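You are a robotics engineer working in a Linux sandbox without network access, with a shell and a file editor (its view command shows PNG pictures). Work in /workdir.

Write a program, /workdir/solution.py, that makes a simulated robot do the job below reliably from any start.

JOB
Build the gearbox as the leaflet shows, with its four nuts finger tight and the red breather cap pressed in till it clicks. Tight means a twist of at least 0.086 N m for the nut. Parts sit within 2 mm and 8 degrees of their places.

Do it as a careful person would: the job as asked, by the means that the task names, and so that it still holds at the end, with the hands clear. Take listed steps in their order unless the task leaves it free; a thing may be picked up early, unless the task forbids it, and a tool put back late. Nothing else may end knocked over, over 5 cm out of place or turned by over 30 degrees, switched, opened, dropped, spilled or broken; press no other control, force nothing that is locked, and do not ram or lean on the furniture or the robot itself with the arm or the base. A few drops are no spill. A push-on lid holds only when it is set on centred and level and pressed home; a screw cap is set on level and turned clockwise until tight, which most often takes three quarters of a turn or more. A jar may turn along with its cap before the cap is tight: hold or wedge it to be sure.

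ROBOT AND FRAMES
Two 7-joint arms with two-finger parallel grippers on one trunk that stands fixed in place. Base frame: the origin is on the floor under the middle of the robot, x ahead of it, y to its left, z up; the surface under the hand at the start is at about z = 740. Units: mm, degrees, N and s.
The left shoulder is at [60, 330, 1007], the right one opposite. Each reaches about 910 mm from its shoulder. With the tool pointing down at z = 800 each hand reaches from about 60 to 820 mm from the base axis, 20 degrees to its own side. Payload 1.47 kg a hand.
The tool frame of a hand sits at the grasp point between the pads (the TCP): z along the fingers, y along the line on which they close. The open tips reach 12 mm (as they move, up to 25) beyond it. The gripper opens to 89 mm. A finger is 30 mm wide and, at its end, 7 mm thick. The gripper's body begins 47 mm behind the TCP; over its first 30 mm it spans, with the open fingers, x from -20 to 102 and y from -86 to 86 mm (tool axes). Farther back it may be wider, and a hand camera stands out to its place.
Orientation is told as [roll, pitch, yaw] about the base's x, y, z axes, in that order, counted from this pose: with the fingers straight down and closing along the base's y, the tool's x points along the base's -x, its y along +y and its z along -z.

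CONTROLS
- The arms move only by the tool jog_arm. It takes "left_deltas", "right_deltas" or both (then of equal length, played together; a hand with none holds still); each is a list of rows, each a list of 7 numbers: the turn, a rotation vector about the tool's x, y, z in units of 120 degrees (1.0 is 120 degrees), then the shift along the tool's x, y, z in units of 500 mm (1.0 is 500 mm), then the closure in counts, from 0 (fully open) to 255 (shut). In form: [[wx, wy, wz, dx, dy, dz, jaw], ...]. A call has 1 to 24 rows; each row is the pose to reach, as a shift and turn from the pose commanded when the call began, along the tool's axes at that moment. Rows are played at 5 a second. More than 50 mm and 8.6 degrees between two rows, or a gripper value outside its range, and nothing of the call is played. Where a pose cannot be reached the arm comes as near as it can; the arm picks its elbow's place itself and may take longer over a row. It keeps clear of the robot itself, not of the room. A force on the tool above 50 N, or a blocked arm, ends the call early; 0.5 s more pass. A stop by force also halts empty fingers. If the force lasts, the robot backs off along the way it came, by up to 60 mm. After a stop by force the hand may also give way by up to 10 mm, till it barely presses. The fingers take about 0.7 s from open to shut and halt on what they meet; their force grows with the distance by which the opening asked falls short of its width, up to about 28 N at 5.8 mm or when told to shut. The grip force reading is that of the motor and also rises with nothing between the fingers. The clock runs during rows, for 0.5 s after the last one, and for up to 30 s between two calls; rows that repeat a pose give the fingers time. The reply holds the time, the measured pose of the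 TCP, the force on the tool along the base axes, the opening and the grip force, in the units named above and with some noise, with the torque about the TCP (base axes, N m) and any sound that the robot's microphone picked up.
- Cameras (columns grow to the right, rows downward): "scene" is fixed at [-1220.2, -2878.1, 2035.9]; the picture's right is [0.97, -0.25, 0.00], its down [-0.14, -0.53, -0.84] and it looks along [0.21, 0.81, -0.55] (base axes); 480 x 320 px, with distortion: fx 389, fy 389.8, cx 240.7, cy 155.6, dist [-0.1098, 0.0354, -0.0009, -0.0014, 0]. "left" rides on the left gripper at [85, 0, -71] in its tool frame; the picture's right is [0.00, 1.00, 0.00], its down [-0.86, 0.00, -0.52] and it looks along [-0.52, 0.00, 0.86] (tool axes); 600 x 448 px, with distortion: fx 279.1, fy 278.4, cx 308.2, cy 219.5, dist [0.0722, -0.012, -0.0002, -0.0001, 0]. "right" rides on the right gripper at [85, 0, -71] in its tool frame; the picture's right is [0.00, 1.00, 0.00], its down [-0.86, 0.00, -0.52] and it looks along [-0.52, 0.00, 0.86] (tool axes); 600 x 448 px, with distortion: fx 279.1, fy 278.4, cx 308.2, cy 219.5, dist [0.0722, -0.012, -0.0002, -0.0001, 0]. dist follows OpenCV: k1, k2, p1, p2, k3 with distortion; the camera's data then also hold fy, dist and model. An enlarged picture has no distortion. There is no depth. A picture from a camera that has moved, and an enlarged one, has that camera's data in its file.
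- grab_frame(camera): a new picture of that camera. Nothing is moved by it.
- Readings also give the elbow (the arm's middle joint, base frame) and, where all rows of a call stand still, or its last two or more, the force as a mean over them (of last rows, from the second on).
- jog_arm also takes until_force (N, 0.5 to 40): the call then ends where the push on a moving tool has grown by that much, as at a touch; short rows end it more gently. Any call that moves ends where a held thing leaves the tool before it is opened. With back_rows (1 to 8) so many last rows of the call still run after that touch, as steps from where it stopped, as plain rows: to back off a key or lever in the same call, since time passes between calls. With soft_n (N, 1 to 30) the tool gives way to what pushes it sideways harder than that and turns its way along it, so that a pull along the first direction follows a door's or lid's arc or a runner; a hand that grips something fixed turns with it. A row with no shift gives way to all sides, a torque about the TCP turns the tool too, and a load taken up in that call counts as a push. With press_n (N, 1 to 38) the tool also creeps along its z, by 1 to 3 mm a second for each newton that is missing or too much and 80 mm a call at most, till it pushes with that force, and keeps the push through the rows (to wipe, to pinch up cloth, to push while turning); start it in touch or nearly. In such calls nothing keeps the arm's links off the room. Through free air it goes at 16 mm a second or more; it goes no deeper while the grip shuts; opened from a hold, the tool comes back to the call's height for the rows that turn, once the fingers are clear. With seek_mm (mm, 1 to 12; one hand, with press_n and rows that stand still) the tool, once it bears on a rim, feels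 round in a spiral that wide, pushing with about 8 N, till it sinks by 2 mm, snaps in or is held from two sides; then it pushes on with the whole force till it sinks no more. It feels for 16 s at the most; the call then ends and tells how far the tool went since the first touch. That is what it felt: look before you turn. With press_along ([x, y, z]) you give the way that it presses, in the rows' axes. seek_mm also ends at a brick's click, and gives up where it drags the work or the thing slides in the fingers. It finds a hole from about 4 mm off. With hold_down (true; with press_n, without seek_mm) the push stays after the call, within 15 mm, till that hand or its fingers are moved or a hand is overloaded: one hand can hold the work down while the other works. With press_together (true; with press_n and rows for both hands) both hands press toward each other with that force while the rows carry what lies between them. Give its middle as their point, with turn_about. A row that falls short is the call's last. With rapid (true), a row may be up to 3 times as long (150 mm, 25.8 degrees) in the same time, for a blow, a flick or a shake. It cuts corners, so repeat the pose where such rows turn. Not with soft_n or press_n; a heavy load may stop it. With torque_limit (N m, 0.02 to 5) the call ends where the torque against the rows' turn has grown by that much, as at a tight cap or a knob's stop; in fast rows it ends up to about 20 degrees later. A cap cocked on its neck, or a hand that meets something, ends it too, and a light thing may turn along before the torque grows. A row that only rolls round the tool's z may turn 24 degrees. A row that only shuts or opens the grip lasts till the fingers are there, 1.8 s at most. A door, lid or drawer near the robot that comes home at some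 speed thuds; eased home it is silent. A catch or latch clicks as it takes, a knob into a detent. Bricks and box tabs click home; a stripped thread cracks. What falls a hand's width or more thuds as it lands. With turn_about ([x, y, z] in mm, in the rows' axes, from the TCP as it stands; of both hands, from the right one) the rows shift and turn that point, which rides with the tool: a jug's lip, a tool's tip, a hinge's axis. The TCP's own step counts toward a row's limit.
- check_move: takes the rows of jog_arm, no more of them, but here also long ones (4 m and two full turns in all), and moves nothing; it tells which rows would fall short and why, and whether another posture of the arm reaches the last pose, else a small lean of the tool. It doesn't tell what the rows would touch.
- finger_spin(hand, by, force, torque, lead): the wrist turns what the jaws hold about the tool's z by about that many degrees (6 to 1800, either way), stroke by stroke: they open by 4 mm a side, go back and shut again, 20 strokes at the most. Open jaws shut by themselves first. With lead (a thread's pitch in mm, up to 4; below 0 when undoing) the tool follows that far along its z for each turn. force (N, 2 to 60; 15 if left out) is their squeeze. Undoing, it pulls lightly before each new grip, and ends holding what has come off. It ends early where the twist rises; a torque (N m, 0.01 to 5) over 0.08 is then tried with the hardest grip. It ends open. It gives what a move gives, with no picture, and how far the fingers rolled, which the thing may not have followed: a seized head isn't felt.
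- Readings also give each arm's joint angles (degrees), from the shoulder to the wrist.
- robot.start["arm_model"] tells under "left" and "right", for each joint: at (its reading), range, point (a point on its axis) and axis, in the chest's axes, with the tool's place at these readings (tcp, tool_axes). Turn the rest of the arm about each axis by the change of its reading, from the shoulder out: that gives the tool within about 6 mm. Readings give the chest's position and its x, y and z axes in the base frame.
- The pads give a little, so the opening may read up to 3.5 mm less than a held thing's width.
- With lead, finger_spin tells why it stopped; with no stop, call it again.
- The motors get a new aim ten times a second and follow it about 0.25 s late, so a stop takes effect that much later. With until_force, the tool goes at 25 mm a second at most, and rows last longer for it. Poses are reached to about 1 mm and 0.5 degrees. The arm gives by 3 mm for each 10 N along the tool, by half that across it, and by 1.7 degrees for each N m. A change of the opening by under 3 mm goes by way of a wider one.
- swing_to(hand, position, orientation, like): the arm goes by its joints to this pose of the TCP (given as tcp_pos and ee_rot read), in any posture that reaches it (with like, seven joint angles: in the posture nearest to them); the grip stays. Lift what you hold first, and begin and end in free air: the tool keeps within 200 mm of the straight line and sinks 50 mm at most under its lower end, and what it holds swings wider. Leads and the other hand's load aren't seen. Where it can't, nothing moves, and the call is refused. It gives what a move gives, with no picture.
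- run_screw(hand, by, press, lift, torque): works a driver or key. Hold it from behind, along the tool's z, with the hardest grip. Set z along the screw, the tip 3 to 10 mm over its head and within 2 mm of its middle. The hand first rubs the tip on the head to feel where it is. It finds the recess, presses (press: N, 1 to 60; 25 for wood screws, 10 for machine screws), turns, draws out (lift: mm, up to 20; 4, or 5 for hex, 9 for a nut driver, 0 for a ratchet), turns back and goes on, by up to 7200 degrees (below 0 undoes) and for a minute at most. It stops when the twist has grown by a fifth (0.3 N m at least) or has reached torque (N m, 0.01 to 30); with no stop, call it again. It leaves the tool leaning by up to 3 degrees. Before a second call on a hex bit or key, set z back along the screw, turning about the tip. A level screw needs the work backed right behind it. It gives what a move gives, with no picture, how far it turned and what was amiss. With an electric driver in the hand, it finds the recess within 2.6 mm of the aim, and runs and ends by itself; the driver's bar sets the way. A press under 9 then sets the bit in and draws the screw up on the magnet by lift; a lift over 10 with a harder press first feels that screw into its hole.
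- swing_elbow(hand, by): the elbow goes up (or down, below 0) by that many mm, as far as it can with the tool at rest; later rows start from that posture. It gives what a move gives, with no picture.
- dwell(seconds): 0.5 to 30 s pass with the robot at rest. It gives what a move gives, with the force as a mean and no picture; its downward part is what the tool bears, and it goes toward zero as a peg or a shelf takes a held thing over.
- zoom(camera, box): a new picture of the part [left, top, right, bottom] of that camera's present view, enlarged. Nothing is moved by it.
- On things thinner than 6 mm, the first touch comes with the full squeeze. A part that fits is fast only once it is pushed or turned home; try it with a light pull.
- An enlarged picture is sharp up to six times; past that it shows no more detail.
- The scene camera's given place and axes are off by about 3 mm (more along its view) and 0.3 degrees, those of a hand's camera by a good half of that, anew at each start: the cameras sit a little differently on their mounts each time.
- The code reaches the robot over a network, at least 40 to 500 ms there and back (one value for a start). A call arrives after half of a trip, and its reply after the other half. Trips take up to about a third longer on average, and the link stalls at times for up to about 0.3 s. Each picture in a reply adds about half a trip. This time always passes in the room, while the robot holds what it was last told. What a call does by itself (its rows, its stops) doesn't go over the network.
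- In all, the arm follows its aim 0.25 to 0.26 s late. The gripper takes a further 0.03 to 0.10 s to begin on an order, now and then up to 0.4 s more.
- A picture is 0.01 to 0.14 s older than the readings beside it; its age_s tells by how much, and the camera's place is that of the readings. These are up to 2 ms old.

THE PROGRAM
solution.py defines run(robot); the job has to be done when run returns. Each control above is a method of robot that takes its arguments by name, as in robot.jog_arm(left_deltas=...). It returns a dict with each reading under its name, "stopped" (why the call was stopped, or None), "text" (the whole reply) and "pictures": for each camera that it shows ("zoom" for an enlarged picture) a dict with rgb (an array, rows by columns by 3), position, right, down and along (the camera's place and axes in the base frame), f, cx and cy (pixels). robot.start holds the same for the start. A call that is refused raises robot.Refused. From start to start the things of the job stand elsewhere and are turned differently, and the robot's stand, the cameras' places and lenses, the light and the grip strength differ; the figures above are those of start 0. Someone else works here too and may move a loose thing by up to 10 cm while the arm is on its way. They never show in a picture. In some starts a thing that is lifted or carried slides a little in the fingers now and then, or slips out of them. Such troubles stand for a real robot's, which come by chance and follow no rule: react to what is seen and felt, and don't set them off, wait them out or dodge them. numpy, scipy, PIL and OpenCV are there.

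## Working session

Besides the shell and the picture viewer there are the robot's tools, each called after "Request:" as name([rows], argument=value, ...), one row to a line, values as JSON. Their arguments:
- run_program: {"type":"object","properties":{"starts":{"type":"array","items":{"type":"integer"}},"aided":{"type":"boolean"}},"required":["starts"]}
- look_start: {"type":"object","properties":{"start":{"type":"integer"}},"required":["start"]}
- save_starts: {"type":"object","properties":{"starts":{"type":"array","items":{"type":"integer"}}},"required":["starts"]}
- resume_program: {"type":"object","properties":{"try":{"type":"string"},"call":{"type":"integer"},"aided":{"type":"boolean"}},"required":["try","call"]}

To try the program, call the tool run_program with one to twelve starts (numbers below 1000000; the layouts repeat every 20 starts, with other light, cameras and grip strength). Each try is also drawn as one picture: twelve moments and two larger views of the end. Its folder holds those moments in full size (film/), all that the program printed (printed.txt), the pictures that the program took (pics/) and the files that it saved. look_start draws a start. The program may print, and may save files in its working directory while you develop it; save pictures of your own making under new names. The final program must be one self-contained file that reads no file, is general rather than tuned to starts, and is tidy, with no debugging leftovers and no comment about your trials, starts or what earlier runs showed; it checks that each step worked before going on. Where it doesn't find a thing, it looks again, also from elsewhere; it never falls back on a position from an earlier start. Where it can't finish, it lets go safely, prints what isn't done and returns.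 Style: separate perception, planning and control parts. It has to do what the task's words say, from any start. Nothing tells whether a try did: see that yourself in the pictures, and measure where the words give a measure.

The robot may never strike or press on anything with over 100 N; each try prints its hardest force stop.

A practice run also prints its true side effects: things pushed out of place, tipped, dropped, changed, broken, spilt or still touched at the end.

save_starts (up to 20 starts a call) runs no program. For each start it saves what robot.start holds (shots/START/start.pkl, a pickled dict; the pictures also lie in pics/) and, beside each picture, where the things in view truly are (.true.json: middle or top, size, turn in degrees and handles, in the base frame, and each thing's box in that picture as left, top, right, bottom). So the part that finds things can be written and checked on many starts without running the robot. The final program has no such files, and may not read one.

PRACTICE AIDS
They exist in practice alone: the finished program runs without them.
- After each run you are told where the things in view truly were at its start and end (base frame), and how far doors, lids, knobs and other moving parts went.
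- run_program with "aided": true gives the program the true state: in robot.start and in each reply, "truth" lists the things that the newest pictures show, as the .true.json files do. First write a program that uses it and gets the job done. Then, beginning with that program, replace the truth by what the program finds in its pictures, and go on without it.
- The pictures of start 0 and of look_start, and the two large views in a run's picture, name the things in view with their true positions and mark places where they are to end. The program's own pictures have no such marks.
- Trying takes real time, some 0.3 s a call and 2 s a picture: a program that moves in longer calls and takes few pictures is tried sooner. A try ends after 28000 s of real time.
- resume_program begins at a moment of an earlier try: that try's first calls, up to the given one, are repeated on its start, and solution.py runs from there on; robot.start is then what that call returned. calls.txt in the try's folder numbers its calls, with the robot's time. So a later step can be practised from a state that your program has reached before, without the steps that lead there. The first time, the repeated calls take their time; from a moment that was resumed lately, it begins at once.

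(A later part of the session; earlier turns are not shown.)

```bash
cd /workdir && cat src/e_control.py && cat src/b_parts.py
```

```text
# ======================================================================================
# Control
# ======================================================================================

TIGHT = 0.105   # N m; the job's 0.086 with a margin for the noise of the readings


class Setback(Exception):
    """A step went wrong in a way that another attempt may mend."""


class Arm:
    """One arm with its gripper and its camera."""

    PARKED_JOINTS = [-20.0, -25.0, 0.0, 135.0, 0.0, 70.0, -110.0]

    def __init__(self, robot, side):
        self.robot, self.side = robot, side
        self.reading = robot.start
        self.lens = View(robot.start["pictures"][side])
        self.mount_error, self.bias, self.bench_colour = np.zeros(6), np.zeros(3), None
        position = self.read("tcp_pos")
        self.aim = np.r_[position, 0, 0, bearing_from_shoulder(side, position)
                         + SIDE_SIGN[side] * (self.read("joint angles")[6] + 180)]
        self.aim, self.fixes = self.pose, 1     # the commanded pose, and the readings behind it
        self.asked_opening = FULL_OPENING
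        self.held, self.grip = None, None       # the thing in the fingers, in the tool frame
        self.clicks = 0
        self.parked = False

    def call(self, control, **arguments):
        try:
            return getattr(self.robot, control)(**arguments)
        except self.robot.Refused as refusal:
            raise Setback(f"the {self.side} arm refused: {refusal}") from refusal

    def read(self, name):
        return np.array(self.reading[f"{self.side}_{name}"], float)

    @property
    def pose(self):
        angles = self.read("ee_rot")
        return np.r_[self.read("tcp_pos"), angles[:2], self.aim[5] + wrap(angles[2] - self.aim[5])]

    @property
    def tool(self):
        return tool_frame(self.pose)

    @property
    def opening(self):
        return float(self.read("width"))

    @property
    def shape(self):
        return Shape(self.grip.width, self.held) if self.held else empty_hand(self.asked_opening)

    @property
    def load(self):
        """The held thing where it now is."""
        return Thing(self.held.kind, self.tool @ self.held.placed)

    def bringing(self, goal):
        """The pose that brings the held thing to this frame."""
        return tool_pose(goal @ np.linalg.inv(self.held.placed), self.aim[5])

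    def twist_about(self, centre):
        """The torque (N m) with which something resists a clockwise turn about this upright."""
        lever = (self.pose[:3] - centre) / 1000
        return float(self.read("ft_torque")[2] + np.cross(lever, self.read("wrist_force"))[2])

    def play(self, poses, openings=None, **options):
        """Sends the poses as the rows of one call; tells whether they were all played."""
        base, rows = tool_frame(self.aim), []
        openings = openings or [self.asked_opening] * len(poses)
        for pose, opening in zip(poses, openings):
            change = change_between(base, tool_frame(pose))
            closure = 255 * (1 - opening / FULL_OPENING)
            rows.append(np.r_[change[3:] / 120, change[:3] / 500, closure].tolist())
        self.reading = self.call("jog_arm", **{f"{self.side}_deltas": rows}, **options)
        self.asked_opening, self.parked = openings[-1], False
        self.clicks += "snap" in self.reading["text"].partition("heard")[2]
        stopped, short = self.reading["stopped"], "short by" in self.reading["text"]
        if short or "press_n" in options or (stopped and "asked" not in stopped):
            self.lose_aim()
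        elif stopped:
            way = np.vstack([np.linspace(a, b, 60) for a, b in zip([self.aim, *poses], poses)])
            self.aim = way[np.argmin(np.linalg.norm(way - self.pose, axis=1))]
        else:
            self.aim = poses[-1]
        if self.held and self.opening < 0.5 * self.grip.width:
            name, self.held = self.held.kind.name, None
            raise Setback(f"the {name} slipped out of the fingers")
        return not (stopped or short)

    def lose_aim(self):
        self.aim, self.fixes = self.pose, 0

    def go(self, waypoints, pace=40.0):
        """Goes through free air, each leg starting and ending softly; tells whether it arrived."""
        poses, start = [], self.aim
        for end in waypoints:
            steps = steps_between(start, end, pace, 8.0)
            if steps > 0.002:
                speeds = np.r_[0.3, 0.7, np.ones(int(max(np.ceil(steps - 2), 0))), 0.7, 0.3]
                speeds = speeds if steps > 0.3 else np.ones(1)
                poses += [start + (end - start) * t for t in np.cumsum(speeds) / speeds.sum()]
            start = end
        poses += [start] * 2
        for chunk in np.array_split(np.array(poses), np.ceil(len(poses) / 21)):
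            played = self.play(chunk)
            if self.reading["stopped"]:
                raise Setback(f"the {self.side} arm {self.reading['stopped']}")
            if not played or np.abs(change_between(tool_frame(self.aim), self.tool)).max() > 5:
                note('SHORT', self.side, chunk[-1], self.pose - chunk[-1])  #dbg
                self.lose_aim()
                return False
        note('move', self.side, self.aim, 'miss', self.pose - self.aim)  #dbg
        self.fixes += 1
        self.aim = self.aim + (self.pose - self.aim) / min(self.fixes, 5)
        return True

    def move(self, pose):
        if not any(self.go([pose]) for _ in range(2)):
            raise Setback(f"the {self.side} arm fell short of its pose")

    def travel(self, pose, solids):
        if not any(self.go(plan_route(self.side, self.aim, pose, self.shape, solids))
                   for _ in range(3)):
            raise Setback(f"the {self.side} arm fell short of its pose")

    def rise(self):
        """Goes straight up to travel height, as far as the arm can."""
        top = self.shape.hovering(self.aim)
        if top[2] > self.aim[2]:
            self.go([top], pace=20.0)

    def raise_elbow(self):
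        """Keeps the forearm well above the bench while the hand is tilted far."""
        with suppress(Setback):
            self.reading = self.call("swing_elbow", hand=self.side, by=300)
        note('elbow', self.read('elbow'), self.pose - self.aim)  #dbg

    def feel_to(self, pose, force, pace=5.0):
        """Goes straight to a pose unless it meets something; tells whether it got there."""
        count = int(np.ceil(steps_between(self.aim, pose, pace, 3.0)))
        poses = np.linspace(self.aim, pose, int(np.clip(count, 1, 22)) + 1)[1:]
        return self.play([*poses, pose, pose], until_force=force)

    def stay(self, rows=1, **options):
        self.play([self.aim] * rows, **options)

    def open_to(self, opening):
        self.play([self.aim], [min(opening, FULL_OPENING)])

    def release(self, play=RELEASE_PLAY):
        self.held = None
        self.open_to(max(self.grip.width if self.grip else 0, self.opening) + play)

    def park(self, solids):
        """Takes the arm out of the other's way and puts its elbow back in its usual place."""
        if self.parked:
            return
        sign = SIDE_SIGN[self.side]
        pose = np.array([380.0, 450.0 * sign, 1000.0, 0.0, 0.0, 90.0 * sign])
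        if solids:
            clear = np.r_[min(self.aim[0], 480), self.aim[1], 980, 0, 0, self.aim[5]]
            self.go(plan_route(self.side, self.aim, within_reach(self.side, clear), self.shape,
                               solids))
        try:
            self.reading = self.call("swing_to", hand=self.side, position=pose[:3].tolist(),
                                     orientation=pose[3:].tolist(), like=self.PARKED_JOINTS)
            self.aim, self.fixes = pose, 3
        except Setback:
            self.travel(pose, solids)
        self.parked = True

    def wide_view(self):
        picture = self.call("grab_frame", camera=self.side)["pictures"][self.side]
        return View(picture, self.mount_error, self.bias).mask_hand(self.opening)

    def close_view(self, solids, margin):
        """An enlarged picture that takes in these solids."""
        corners = np.vstack([solid.hull(margin) for solid in solids])
        pixels = self.lens.project(apply(self.lens.tool @ np.linalg.inv(self.tool), corners))
        whole = np.array(self.lens.clear.shape[::-1])
        low, high = np.clip(pixels.min(axis=0), 0, whole), np.clip(pixels.max(axis=0), 0, whole)
        size = whole * max(((high - low) / whole).max(), 1 / 6)
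        corner = np.clip((low + high - size) / 2, 0, whole - size)
        window = np.round(np.r_[corner, corner + size]).astype(int).tolist()
        picture = self.call("zoom", camera=self.side, box=window)["pictures"]["zoom"]
        return View(picture, self.mount_error, self.bias, self.bench_colour)


def insert(arm, goal):
    """Lowers the held part to its goal; where it catches, it wriggles and feels its way in."""
    kind, pose = arm.held.kind, arm.bringing(goal)
    near_enough = 1.6 if kind in (BEARING, NUT, CAP) else 4.5
    swing = 1 if kind is COVER else 5
    wriggle = np.array([[0.8 * np.cos(a), 0.8 * np.sin(a), 0, 0, 0, swing * np.sin(a / 2)]
                        for a in np.linspace(0, 4 * np.pi, 17)])
    for attempt in range(4):
        arm.feel_to(np.r_[arm.aim[:2], pose[2] - 0.7, arm.aim[3:]], 9 if attempt else 5, 3)
        note('insert', arm.pose - pose, arm.read('wrist_force'), bool(arm.reading['stopped']))  #dbg
        if arm.pose[2] - pose[2] < (near_enough if attempt else 1.6):
            return True
        if attempt == 1:
            arm.play([*(arm.aim + wriggle), arm.aim], press_n=5)
        elif attempt == 2:
            arm.stay(4, press_n=8, seek_mm=3)
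    return kind is NUT and arm.pose[2] - pose[2] < 4.5


def push_home(arm, top, opening):
    """Pushes a part that has been let go down to this height with the fingertips, if it goes."""
    arm.move(above(arm.aim, 14))
    arm.open_to(opening)
    pose = np.r_[top[:2], top[2] + tip_reach(opening), 0, 0, arm.aim[5]]
    arm.move(np.r_[pose[:2], arm.aim[2], pose[3:]])
    for depth, force in ((2, 14), (4, 22), (7, 32)):
        arm.feel_to(above(pose, -depth), force, 2)
        note('push home', arm.pose - pose, arm.read('wrist_force'), bool(arm.reading['stopped']))  #dbg
        if arm.pose[2] - pose[2] < 0.7:
            return True
    return arm.pose[2] - pose[2] < 1.3


def click_in(arm):
    """Presses the held cap into its hole until it is heard to click."""
    for force in (12, 18):
        if not arm.clicks:
            arm.stay(8, press_n=force)
            note('press', force, arm.load.position, arm.read('wrist_force'), arm.clicks)  #dbg


def tighten(arm, centre, room):
    """Turns a nut that has begun to resist on in small steps; tells whether it got tight.

    The twist is judged while the hand rests, by the mean reading of the last two steps.
    """
    start, twists = arm.aim, [0.0] * 3
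    for turn in np.arange(4, min(room, 41), 4):
        arm.play([screwed(start, centre, turn)] * 2)
        for _ in range(3):
            arm.stay()
            twists.append(arm.twist_about(centre))
        note('   tighten', turn, np.mean(twists[-3:]) * 1000, arm.opening)  #dbg
        if np.mean(twists[-6:]) > TIGHT:
            return True
    return False


def run_down(arm, nut):
    """Turns the gripped nut down its stud, stroke by stroke; tells whether it got tight."""
    centre = nut.position - (arm.pose - arm.aim)[:3]
    first, begin, foot = arm.aim, 0.0, min(nut.position[2] - BENCH_HEIGHT, THREAD_START)
    seat, open_wide = CASE_RIM + COVER_PLATE, NUT.grip_width + 6
    for _ in range(28):
        start = arm.aim
        turns = np.linspace(0, STROKE - begin, 7 if foot > seat + 1.8 else 16)[1:]
        free = arm.play([screwed(start, centre, turn) for turn in turns], rapid=True,
                        torque_limit=0.09)
        note('stroke', foot, start[5] - arm.aim[5], arm.pose - arm.aim, arm.read('wrist_force'), arm.twist_about(centre), arm.opening, arm.reading['stopped'])  #dbg
        if not free and tighten(arm, centre, STROKE + 10 - (first[5] - arm.aim[5])):
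            return True
        foot = max(foot - THREAD_PITCH * (start[5] - arm.aim[5]) / 360, seat)
        reached = first[5] - arm.aim[5]
        begin = (reached + 5) % 60 - 5
        height = BENCH_HEIGHT + foot + NUT.grip_height + tip_reach(NUT.grip_width)
        back = [screwed(first, centre, turn) for turn in np.linspace(reached, begin, 8)[1:]]
        back = [above(pose, height - pose[2]) for pose in back]
        arm.play([arm.aim, *back, back[-1], back[-1]], [open_wide] * 9 + [0], rapid=True)
        if arm.opening < NUT.grip_width / 2:
            break
    return False

@dataclass
class Solid:
    """A box with rounded upright corners about the origin of a frame; also serves as cylinder."""
    placed: np.ndarray
    half: np.ndarray
    rounding: float = 0.0

    def moved(self, by):
        return Solid(by @ self.placed, self.half, self.rounding)

    def distance(self, points):
        beyond = np.abs((points - self.placed[:3, 3]) @ self.placed[:3, :3]) - self.half
        x, y, z = beyond[..., 0] + self.rounding, beyond[..., 1] + self.rounding, beyond[..., 2]
        level = (np.hypot(np.maximum(x, 0), np.maximum(y, 0))
                 + np.minimum(np.maximum(x, y), 0) - self.rounding)
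        return (np.hypot(np.maximum(level, 0), np.maximum(z, 0))
                + np.minimum(np.maximum(level, z), 0))

    def hull(self, margin):
        around = spokes(np.arange(15, 360, 30))
        rim = np.sign(around) * (self.half - self.rounding) + around * (self.rounding + margin)
        return apply(self.placed, np.vstack([rim - UP * self.half, rim + UP * self.half]))

    def skin(self, spacing):
        """Points all over the surface of the box round this solid."""
        ticks = [np.linspace(-1, 1, int(np.ceil(2 * half / spacing)) + 1) for half in self.half]
        grid = np.stack(np.meshgrid(*ticks), -1).reshape(-1, 3)
        return apply(self.placed, grid[np.abs(grid).max(axis=1) == 1] * self.half)

    def round_skin(self, spacing):
        """Points all over the surface of a cylinder that stands on the z axis."""
        points = self.skin(spacing)
        points[:, :2] /= np.maximum(np.hypot(*points.T[:2]) / self.rounding, 1)[:, None]
        return points


def box(half_x, half_y, bottom, top, centre=(0, 0), rounding=0.0):
    return Solid(frame((*centre, (bottom + top) / 2)),
                 np.array([half_x, half_y, (top - bottom) / 2]), rounding)


def cylinder(radius, bottom, top, centre=(0, 0)):
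    return box(radius, radius, bottom, top, centre, radius)


# An edge is a row of six numbers: a point and the direction in which the edge runs there.

def circle(radius, height, centre=(0, 0), count=48):
    outward = spokes(np.arange(count) * 360 / count)
    return np.hstack([outward * radius + [*centre, height], np.cross(UP, outward)])


def line(start, end, count):
    start, end = np.asarray(start, float), np.asarray(end, float)
    points = start + np.outer(np.arange(1, count + 1) / (count + 1), end - start)
    return np.hstack([points, np.tile(unit(end - start), (count, 1))])


def polygon(corners, count):
    return np.vstack([line(a, b, count) for a, b in zip(corners, np.roll(corners, -1, axis=0))])


def rectangle(half_x, half_y, height, centre=(0, 0), count=16):
    signs = np.array([[1, 1, 0], [-1, 1, 0], [-1, -1, 0], [1, -1, 0]])
    return polygon(signs * [half_x, half_y, 0] + [*centre, height], count)


def hexagon(radius, height, count=8):
    return polygon(spokes(np.arange(0, 360, 60)) * radius + UP * height, count)


def ribs(number, radius, bottom, top, count):
    return np.vstack([line(corner + UP * bottom, corner + UP * top, count)
                      for corner in spokes(np.arange(number) * 360 / number) * radius])


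def teeth(number, root, tip, height, phase):
    knee = tip - 1.9
    tooth = np.vstack([line((a, side * wide, height), (b, side * narrow, height), 1)
                       for side in (-1, 1)
                       for a, wide, b, narrow in ((root, 1.1, knee, 1.1), (knee, 1.1, tip, 0.4))])
    gap = moved_edges(circle(root, height, count=1), frame(yaw=180 / number))
    return np.vstack([moved_edges(np.vstack([tooth, gap]), frame(yaw=(k + phase) * 360 / number))
                      for k in range(number)])


def moved_edges(edges, by):
    return np.hstack([apply(by, edges[:, :3]), edges[:, 3:] @ by[:3, :3].T])


@dataclass(eq=False)
class Kind:
    """What a sort of thing looks like and how it is held, about the middle of its foot."""
    name: str
    edges: list
    solids: list
    level: float                # the height of its most telling edges
    period: float = 0.0         # the turn after which it fits again; 0 where it is round
    look_period: float = 0.0    # the turn after which it looks the same again
    flanks: tuple = ()          # radius, bottom and top of the cylinders whose outline shows
    bores: tuple = ()           # the radii of the rings that stand out on both of its faces
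    colour: str = None          # None for bare steel
    reversible: bool = False    # whether it is the same upside down
    grip_width: float = 0.0
    grip_height: float = 0.0    # where the fingertips end
    handles: tuple = ()         # width, bottom and top of the stretches that can be pinched
    righting: float = 0.0       # the lean from which it surely settles onto its foot

    @property
    def height(self):
        return max(solid.placed[2, 3] + solid.half[2] for solid in self.solids)

    @property
    def radius(self):
        return max(max(solid.half[:2]) for solid in self.solids)

    @property
    def extent(self):
        """How far it reaches from its middle."""
        return float(np.hypot(self.radius, self.height / 2))

    @cached_property
    def corners(self):
        return np.vstack([solid.hull(0) for solid in self.solids])

    def resting(self, placed):
        """The frame, raised or lowered until the thing just touches the level zero."""
        return raised(placed, -apply(placed, self.corners)[:, 2].min())


# The case and the cover have their y axis along the shafts, toward the yellow mark.
BENCH_HEIGHT = 740.0
SEATS = ((0.0, 48.0), (0.0, 6.0), (0.0, -36.0))
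STUDS = ((-33.0, -68.0), (33.0, 68.0), (33.0, -68.0), (-33.0, 68.0))
BREATHER_HOLE = (31.0, -15.0)
CASE_FLOOR, CASE_RINGS, CASE_RIM, STUD_TOP = 6.7, 11.0, 26.0, 75.0
COVER_PLATE, COVER_SEAT, COVER_RINGS = 37.8, 38.3, 47.1
SHAFT_COLLAR, HEXAGON_TOP, SHAFT_SHOULDER = 8.0, 49.5, 55.2
TOOTH_HEIGHT, GEAR_HEIGHT = 12.0, 20.5
THREAD_PITCH, THREAD_START = 1.25, 71.8
CAP_STEM = 7.0


def seat_rings(height):
    return [circle(radius, height, seat) for seat in SEATS for radius in (16.25, 18.65)]


def shaft(name, length, collar_top, edges, solids=(), flanks=(), **others):
    """A shaft with a journal at either end, and with what is special about it."""
    rims = ((3.3, 0), (4.7, 1.5), (8.3, SHAFT_COLLAR), (8.3, collar_top), (5.7, SHAFT_SHOULDER),
            (4.7, length - 1.5), (3.3, length))
    return Kind(
        name, [circle(radius, height, count=int(6 * radius)) for radius, height in rims] + edges,
        [cylinder(3.3, 0, length), cylinder(4.7, 1.5, length - 1.5), *solids,
         cylinder(8.3, SHAFT_COLLAR, collar_top), cylinder(5.8, collar_top, SHAFT_SHOULDER)],
        flanks=((4.7, 1.5, length - 1.5), (8.3, SHAFT_COLLAR, collar_top), *flanks),
        grip_width=11.8, grip_height=34.0, handles=((11.8, 32.0, SHAFT_SHOULDER),), **others)


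def hexagon_shaft(name, length, collar_top):
    return shaft(name, length, collar_top,
                 [hexagon(6.8, collar_top, 6), hexagon(6.8, HEXAGON_TOP, 6),
                  ribs(6, 6.8, collar_top, HEXAGON_TOP, 14)],
                 level=HEXAGON_TOP, period=60, look_period=60)


def gear(name, colour, number, root, tip, phase):
    return Kind(
        name,
        [hexagon(7.7, GEAR_HEIGHT, 12), hexagon(7.7, 0, 12), circle(11.0, GEAR_HEIGHT),
         teeth(number, root, tip, TOOTH_HEIGHT, phase), teeth(number, root, tip, 0, phase)],
        [cylinder(tip, 0, TOOTH_HEIGHT), cylinder(11.0, TOOTH_HEIGHT - 1, GEAR_HEIGHT)],
        level=GEAR_HEIGHT, period=60, look_period=180, bores=(7.0,), colour=colour,
        grip_width=22.0, grip_height=13.5, righting=35,
        handles=((22.0, TOOTH_HEIGHT, GEAR_HEIGHT), (2 * tip, 0, TOOTH_HEIGHT)))


BEARING = Kind(
    "ball bearing",
    [circle(radius, face) for radius in (5.75, 7.05, 8.45, 11.6, 13.0, 14.2) for face in (0, 9.0)],
    [cylinder(15.0, 0, 9.0)], level=9.0, bores=(7.8, 12.2), colour="blue", reversible=True,
    grip_width=30.0, grip_height=3.0, handles=((30.0, 0.5, 8.5),), righting=45)
PINION_SHAFT = shaft(
    "pinion shaft", 85.0, 10.0, [teeth(14, 11.3, 15.6, face, 0) for face in (10.0, 22.0)],
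    [cylinder(15.6, 10.0, 22.0)], [(5.8, 22.0, SHAFT_SHOULDER)], level=22.0, look_period=360 / 14)
SHORT_SHAFT = hexagon_shaft("short shaft", 69.0, 10.0)
LONG_SHAFT = hexagon_shaft("long shaft", 85.0, 30.5)
SHAFTS = (PINION_SHAFT, SHORT_SHAFT, LONG_SHAFT)
LARGE_GEAR = gear("large gear", "yellow", 28, 25.4, 29.8, 0.5)
SMALL_GEAR = gear("small gear", "black", 14, 11.3, 15.6, 0)
TEETH = {PINION_SHAFT: (14, 0.0), SMALL_GEAR: (14, 0.0), LARGE_GEAR: (28, 0.5)}  # number, phase
NUT = Kind(
    "nut", [hexagon(7.45, 11.5), hexagon(7.45, 0.5), ribs(6, 7.45, 0.5, 11.5, 6),
            circle(4.3, 11.7, count=36), circle(4.3, 0.3, count=36)],
    [cylinder(6.5, 0, 12.0)], level=11.5, period=60, look_period=60, bores=(4.0,), reversible=True,
    grip_width=13.0, grip_height=4.0, handles=((14.0, 0.5, 11.5),), righting=30)
CAP = Kind(
    "breather cap", [circle(6.5, 22.0), circle(8.0, 20.1), circle(8.0, CAP_STEM),
                     circle(3.2, 0, count=20), circle(4.3, 1.2, count=24)],
    [cylinder(8.0, CAP_STEM, 20.1), cylinder(6.5, 19.6, 22.0), cylinder(4.3, 0.3, 8.0)],
    level=22.0, flanks=((8.0, CAP_STEM, 20.1), (4.3, 1.2, CAP_STEM)), colour="red",
    grip_width=16.0, grip_height=12.0, handles=((16.0, CAP_STEM, 20.1),), righting=10)
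COVER = Kind(
    "cover",
    seat_rings(COVER_RINGS) + [rectangle(20.3, 3.4, COVER_PLATE, (0, 73.9), 10)]
    + [circle(5.0, COVER_PLATE, hole, 20) for hole in (*STUDS, BREATHER_HOLE)],
    [box(45, 80, 0, COVER_PLATE, rounding=8)]
    + [cylinder(18.65, COVER_PLATE, COVER_RINGS, seat) for seat in SEATS],
    level=COVER_RINGS, period=360, look_period=360, grip_width=37.3, grip_height=39.5,
    handles=((37.3, COVER_PLATE, COVER_RINGS),))
BOSS = Kind("boss of the cover", [], [cylinder(18.65, 0, 4)], level=4, bores=(16.25,),
            reversible=True, grip_width=60.0)
CASE = Kind(
    "gear case", seat_rings(CASE_RINGS) + [rectangle(30.2, 3.0, CASE_FLOOR, (0, 89.2), 8)]
    + [circle(2.8, STUD_TOP, stud, 16) for stud in STUDS]
    + [polygon([(x, y, CASE_RIM - 0.4) for x, y in (
        (41, 50), (13, 75), (-13, 75), (-41, 50), (-41, -50), (-13, -75), (13, -75), (41, -50))], 10)],
    [box(55, 95, 0, CASE_FLOOR, rounding=8)]
    + [box(2.2, 80, 0, CASE_RIM, (x, 0)) for x in (-42.8, 42.8)]
    + [box(45, 2.2, 0, CASE_RIM, (0, y)) for y in (-77.8, 77.8)]
    + [box(15, 7, 0, CASE_RIM).moved(frame((31.7 * x, 67.7 * y, 0), -41.8 * x * y))
       for x, y in np.sign(STUDS)]
    + [cylinder(3.8, 0, STUD_TOP, stud) for stud in STUDS],
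    level=CASE_RINGS, look_period=360)
BLOCK = Kind(
    "shaft block",
    [rectangle(25, 105, 13.0, count=30)] + [circle(5.5, 13.0, (0, y), 20) for y in (-27.5, 27.5)],
    [box(25, 105, 0, 13.0)], level=13.0, look_period=180)
BLOCK_SOCKETS = [(0.0, y, 5.0) for y in (-82.5, 82.5, -27.5, 27.5)]
LEAFLET = Kind(
    "leaflet", [line((0, -212, 0), (0, 212, 0), 200)],
    [box(3, 215, 0, 310, (3, 0)).moved(frame(pitch=30)), box(40, 215, 0, 200, (155, 0)),
     box(70, 215, 0, 95, (125, 0))], level=0.0)
BACK_OF_BENCH = Kind("back of the bench", [], [box(40, 650, 0, 200, (405, 0))], level=0.0)


@dataclass(eq=False)
class Slot:
    """A place in the gearbox: its point in the case, and heights of the part's foot."""
    name: str
    kind: Kind
    point: tuple
    home: float
    entry: float                # where the part first meets the gearbox on its way down
    ring: float = None          # the top of a bearing's seat
    shaft: "Slot" = None        # the shaft that a gear goes onto
    mate: "Slot" = None         # the gear that it meshes with


def leaflet_steps():
    """The slots of the gearbox in the order in which the leaflet fills them."""
    names = ("input", "middle", "output")
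    tops = [CASE_FLOOR + kind.height for kind in SHAFTS]
    pinion, short, long = (Slot(kind.name, kind, seat, CASE_FLOOR, CASE_FLOOR + BEARING.height)
                           for kind, seat in zip(SHAFTS, SEATS))
    low, high, plate = CASE_FLOOR + 10, CASE_FLOOR + 10 + GEAR_HEIGHT, CASE_RIM + COVER_PLATE
    small = Slot("small gear", SMALL_GEAR, SEATS[1], high, tops[1], shaft=short)
    return [
        *(Slot(f"lower {name} bearing", BEARING, seat, CASE_FLOOR, CASE_RINGS, CASE_RINGS)
          for name, seat in zip(names, SEATS)),
        pinion, short, long,
        Slot("middle large gear", LARGE_GEAR, SEATS[1], low, tops[1], shaft=short, mate=pinion),
        small,
        Slot("output large gear", LARGE_GEAR, SEATS[2], high, tops[2], shaft=long, mate=small),
        Slot("cover", COVER, (0, 0), CASE_RIM, STUD_TOP),
        *(Slot(f"upper {name} bearing", BEARING, seat, CASE_RIM + COVER_SEAT, top,
               CASE_RIM + COVER_RINGS) for name, seat, top in zip(names, SEATS, tops)),
        *(Slot(f"nut {k + 1}", NUT, stud, plate, STUD_TOP) for k, stud in enumerate(STUDS)),
        Slot("breather cap", CAP, BREATHER_HOLE, plate - CAP_STEM, plate)]


@dataclass(eq=False)
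class Thing:
    kind: Kind
    placed: np.ndarray
    certainty: float = 1.0

    @property
    def position(self):
        return self.placed[:3, 3]

    @property
    def middle(self):
        return apply(self.placed, UP * self.kind.height / 2)

    @property
    def solids(self):
        return [solid.moved(self.placed) for solid in self.kind.solids]


def solids_of(things):
    return [solid for thing in things for solid in thing.solids]


def room_at(points, solids):
    """How far points are from the bench top and from the nearest of the solids."""
    return np.min([points[:, 2] - BENCH_HEIGHT] + [solid.distance(points) for solid in solids], 0)


def finger_solids(opening):
    """The pads, their backings and their links, in the tool frame."""
    tip, gap = tip_reach(opening), opening / 2
    return [solid for side in (-1, 1) for solid in (
        box(15, 3.5, tip - 39, tip, (0, side * (gap + 3.5))),
        box(9, 3.5, tip - 39, tip - 8, (0, side * (gap + 10.5))),
        box(14, 15, tip - 62, tip - 37, (0, side * (gap + 17))))]


def body_solids(opening):
    """The knuckles, the gripper's body, its camera and the wrist, in the tool frame."""
    return [
        box(14, opening / 2 + 42, -85, -44), box(26, 44, -80, -46), box(42, 52, -230, -77),
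        box(58, 18, -120, -75), box(18, 18, -100, -53, (86, 0)), box(20, 8, -120, -75, (55, 0)),
        box(70, 125, -320, -190)]
```

```bash
cd /workdir && cat dev/test_plan.py dev/t_slip.py dev/test_states.py
```

```text
import os
os.environ['OMP_NUM_THREADS']=os.environ['OPENBLAS_NUM_THREADS']='1'
import lib,multiprocessing as mp
from runlib import *
lib.note=lambda *a:None
def layout(st):
    o,lf=pickle.load(open(f'/workdir/view/layout{st}.pkl','rb'))
    b=Bench(Thing(CASE,o),leaflet_steps());b.furniture[LEAFLET]=Thing(LEAFLET,lf)
    for t in truth_of(st):
        k=KINDS.get(t['name'].replace('gearbox ',''))
        if k and k not in(CASE,BLOCK): b.loose.append(Thing(k,frame((*t['centre'][:2],t['foot_top_z'][0]),t['yaw']+(90 if k is COVER else 0))))
    return b
def one(st):
    b=layout(st);out=[];t=time.time()
    for slot in b.slots:
        th=next(iter(b.parts_for(slot)),None)
        if th is None: th=Thing(slot.kind,free_spots(b,slot.kind,b.solids())[0]);b.loose.append(th)
        plan=plan_transfer(b,th,slot);tag=''
        if plan and plan.stops:
            stop=best_placing(plan.side,plan.grip,plan.stops,b.solids(th))[0]
            tag=f'<{th.kind.name[:5]} {plan.side[0]}{plan.pose[4]:.0f}deg,w{plan.opening:.0f},{plan.cost:.0f},rest{lean(stop):.0f}>';th.placed=frame((*stop[:2,3],740),heading(stop));plan=plan_transfer(b,th,slot)
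        b.loose.remove(th);goals=b.goals(slot)
        out.append(tag+(f'{plan.side[0]}{plan.cost:.0f}' if plan and not plan.stops else f'FAIL {slot.name} {th.position}'))
        th.placed=frame(b.home(slot)[:3,3],heading(best_placing(plan.side,plan.grip,goals,b.solids())[0] if plan else goals[0]));b.fitted[slot]=th
    return ' '.join(map(str,(st,*out,round(time.time()-t),'s')))
if __name__=='__main__':
    with mp.Pool(2) as P: print(*P.map(one,map(int,sys.argv[1:]) if sys.argv[1:] else range(20),1),sep='\n')
CHANCE = {'pinion shaft': .55, 'short shaft': .5, 'long shaft': .5, 'large gear': .3, 'small gear': .3, 'cover': .4, 'nut': .8, 'breather cap': 1, 'ball bearing': .12}
LIMIT = 6000
class Truthful(Logged):
    seen = set()
    def __getattr__(self, name):
        inner = Logged.__getattr__(self, name)
        def call(**k):
            if _time.time() - _T0 > LIMIT + 900: raise TimeoutError
            r = inner(**k)
            if name in ('zoom', 'grab_frame') and JOB.bench and not any(a.held for a in JOB.arms.values()):
                for t in r.get('truth') or []:
                    key = (t['name'], *np.round(np.array(t['centre']) / 6), round(t.get('tilt', 0) / 10))
                    if key not in self.seen:
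                        self.seen.add(key)
                        if JOB.bench.mishaps: note('TRUTH', t['name'], t['centre'], 'tilt', t.get('tilt'))
            return r
        return call
class Clumsy(Job):
    doom = None
    def drop_during(self, arm, action, low):
        play, rng, self.doom = arm.play, self.rng, None
        def loose(poses, openings=None, **o):
            arm.play = play
            k = int(rng.uniform(low, .8) * len(poses)); w = arm.grip.width + 8
            arm.held = None
            play(poses, [0] * k + [w] * (len(poses) - k), **o)
            note('DROP at row', k, 'of', len(poses), poses[k])
            raise Setback('let fall')
        arm.play = loose
        try: return action()
        finally: arm.play = play
    def carry(self, arm, goals, stroke=0.0):
        act = lambda: Job.carry(self, arm, goals, stroke)
        return self.drop_during(arm, act, 0) if self.doom == 'carry' else act()
    def pick_up(self, arm, thing, plan):
        rise = arm.rise
        if self.doom == 'rise': arm.rise = lambda: self.drop_during(arm, rise, .1)
        try: Job.pick_up(self, arm, thing, plan)
        finally: arm.rise = rise
def run(robot):
    global JOB, ATTEMPTS
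    ATTEMPTS = 6
    JOB = job = Clumsy(Truthful(robot))
    job.rng = np.random.default_rng(int(robot.start['pictures']['left']['rgb'].astype(int).sum()))
    try:
        for slot in job.slots[:13] + [job.slots[-1], job.slots[13]]:
            if _time.time() - _T0 > LIMIT: print('time is up before', slot.name); break
            job.doom = job.rng.choice(['rise', 'carry', 'carry']) if job.rng.random() < CHANCE[slot.kind.name] else None
            if not job.persist(slot): print('FAILED', slot.name); break
        job.withdraw()
    except TimeoutError: print('time is up')
    except Exception:
        import traceback
        note(traceback.format_exc()); print(traceback.format_exc()[-400:])
"""plans rescue chains for every saved state with a non-upright loose part"""
import os
os.environ['OMP_NUM_THREADS']=os.environ['OPENBLAS_NUM_THREADS']='1'
from lib import *
import lib,multiprocessing as mp
lib.note=lambda *a:None
K={k.name:k for k in list(vars(lib).values()) if isinstance(k,Kind)}
def load(f):
    d=pickle.load(open(f,'rb'));slots=leaflet_steps();T=lambda t:Thing(K[t[0]],t[1])
    b=Bench(Thing(CASE,d['case']),slots);b.origin=d['origin'];b.furniture={K[t[0]]:T(t) for t in d['furniture']};b.loose=[T(t) for t in d['loose']]
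    b.fitted={s:T(d['fitted'][s.name]) for s in slots if s.name in d['fitted']};return b
def chain(b,th,rng):
    k=th.kind;out=[];slot=b.open_slots(k)[0]
    for _ in range(5):
        t=time.time();plan=plan_transfer(b,th,slot);t=time.time()-t
        if not plan: out.append(f'FAIL {t:.0f}s');break
        if not plan.stops: out.append(f'direct {plan.cost:.0f}');break
        stop,cost=best_placing(plan.side,plan.grip,plan.stops,b.solids(th))
        out.append(f'[{plan.side[0]} w{plan.grip.width:.0f}+{plan.opening-plan.grip.width:.0f} r{plan.pose[3]:.0f} p{plan.pose[4]:.0f}>{hand_pose(plan.side,stop@plan.grip.tool)[4]:.0f} rest {lean(stop):.0f} c{plan.grip.cost:.0f}/{plan.cost:.0f}/{cost:.0f} {t:.0f}s]')
        if will_stand(k,stop): th.placed=frame((*stop[:2,3],740),heading(stop))
        else:
            ax=unit(np.cross(UP,stop[:3,2]));tgt={PINION_SHAFT:100,SHORT_SHAFT:93.5,LONG_SHAFT:94}.get(k,90)
            q=nudge(np.r_[0,0,0,ax*(tgt+rng.normal()*.5-lean(stop))])@stop;q[:3,3]=stop[:3,3]+rng.normal(size=3)*3
            th.placed=raised(k.resting(q),740)@frame(yaw=rng.uniform(0,60))
    return ' '.join(out)
if __name__=='__main__':
    C={}
    for f in sorted(glob.glob('/workdir/runs/0[12][0-9]_start*/state_*.pkl')):
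        run=f.split('/')[-2]
        if run[:3] not in sys.argv[1].split(',') or (sys.argv[2:] and not any(a in f for a in sys.argv[2:])): continue
        for i,t in enumerate(load(f).loose):
            if lean(t.placed)>UPRIGHT: C.setdefault((run,t.kind.name,*np.round(t.middle/40)),(f,i))
    def one(c):
        b=load(c[0]);th=b.loose[c[1]];th.placed=on_bench_top(th.kind,th.placed)
        return f"{c[0][14:-4]} {th.kind.name[:7]} {th.middle.round()} lean {lean(th.placed):.0f} "+chain(b,th,np.random.default_rng(0))
    with mp.Pool(2) as P:
        for l in P.imap(one,list(C.values())): print(l,flush=True)
```

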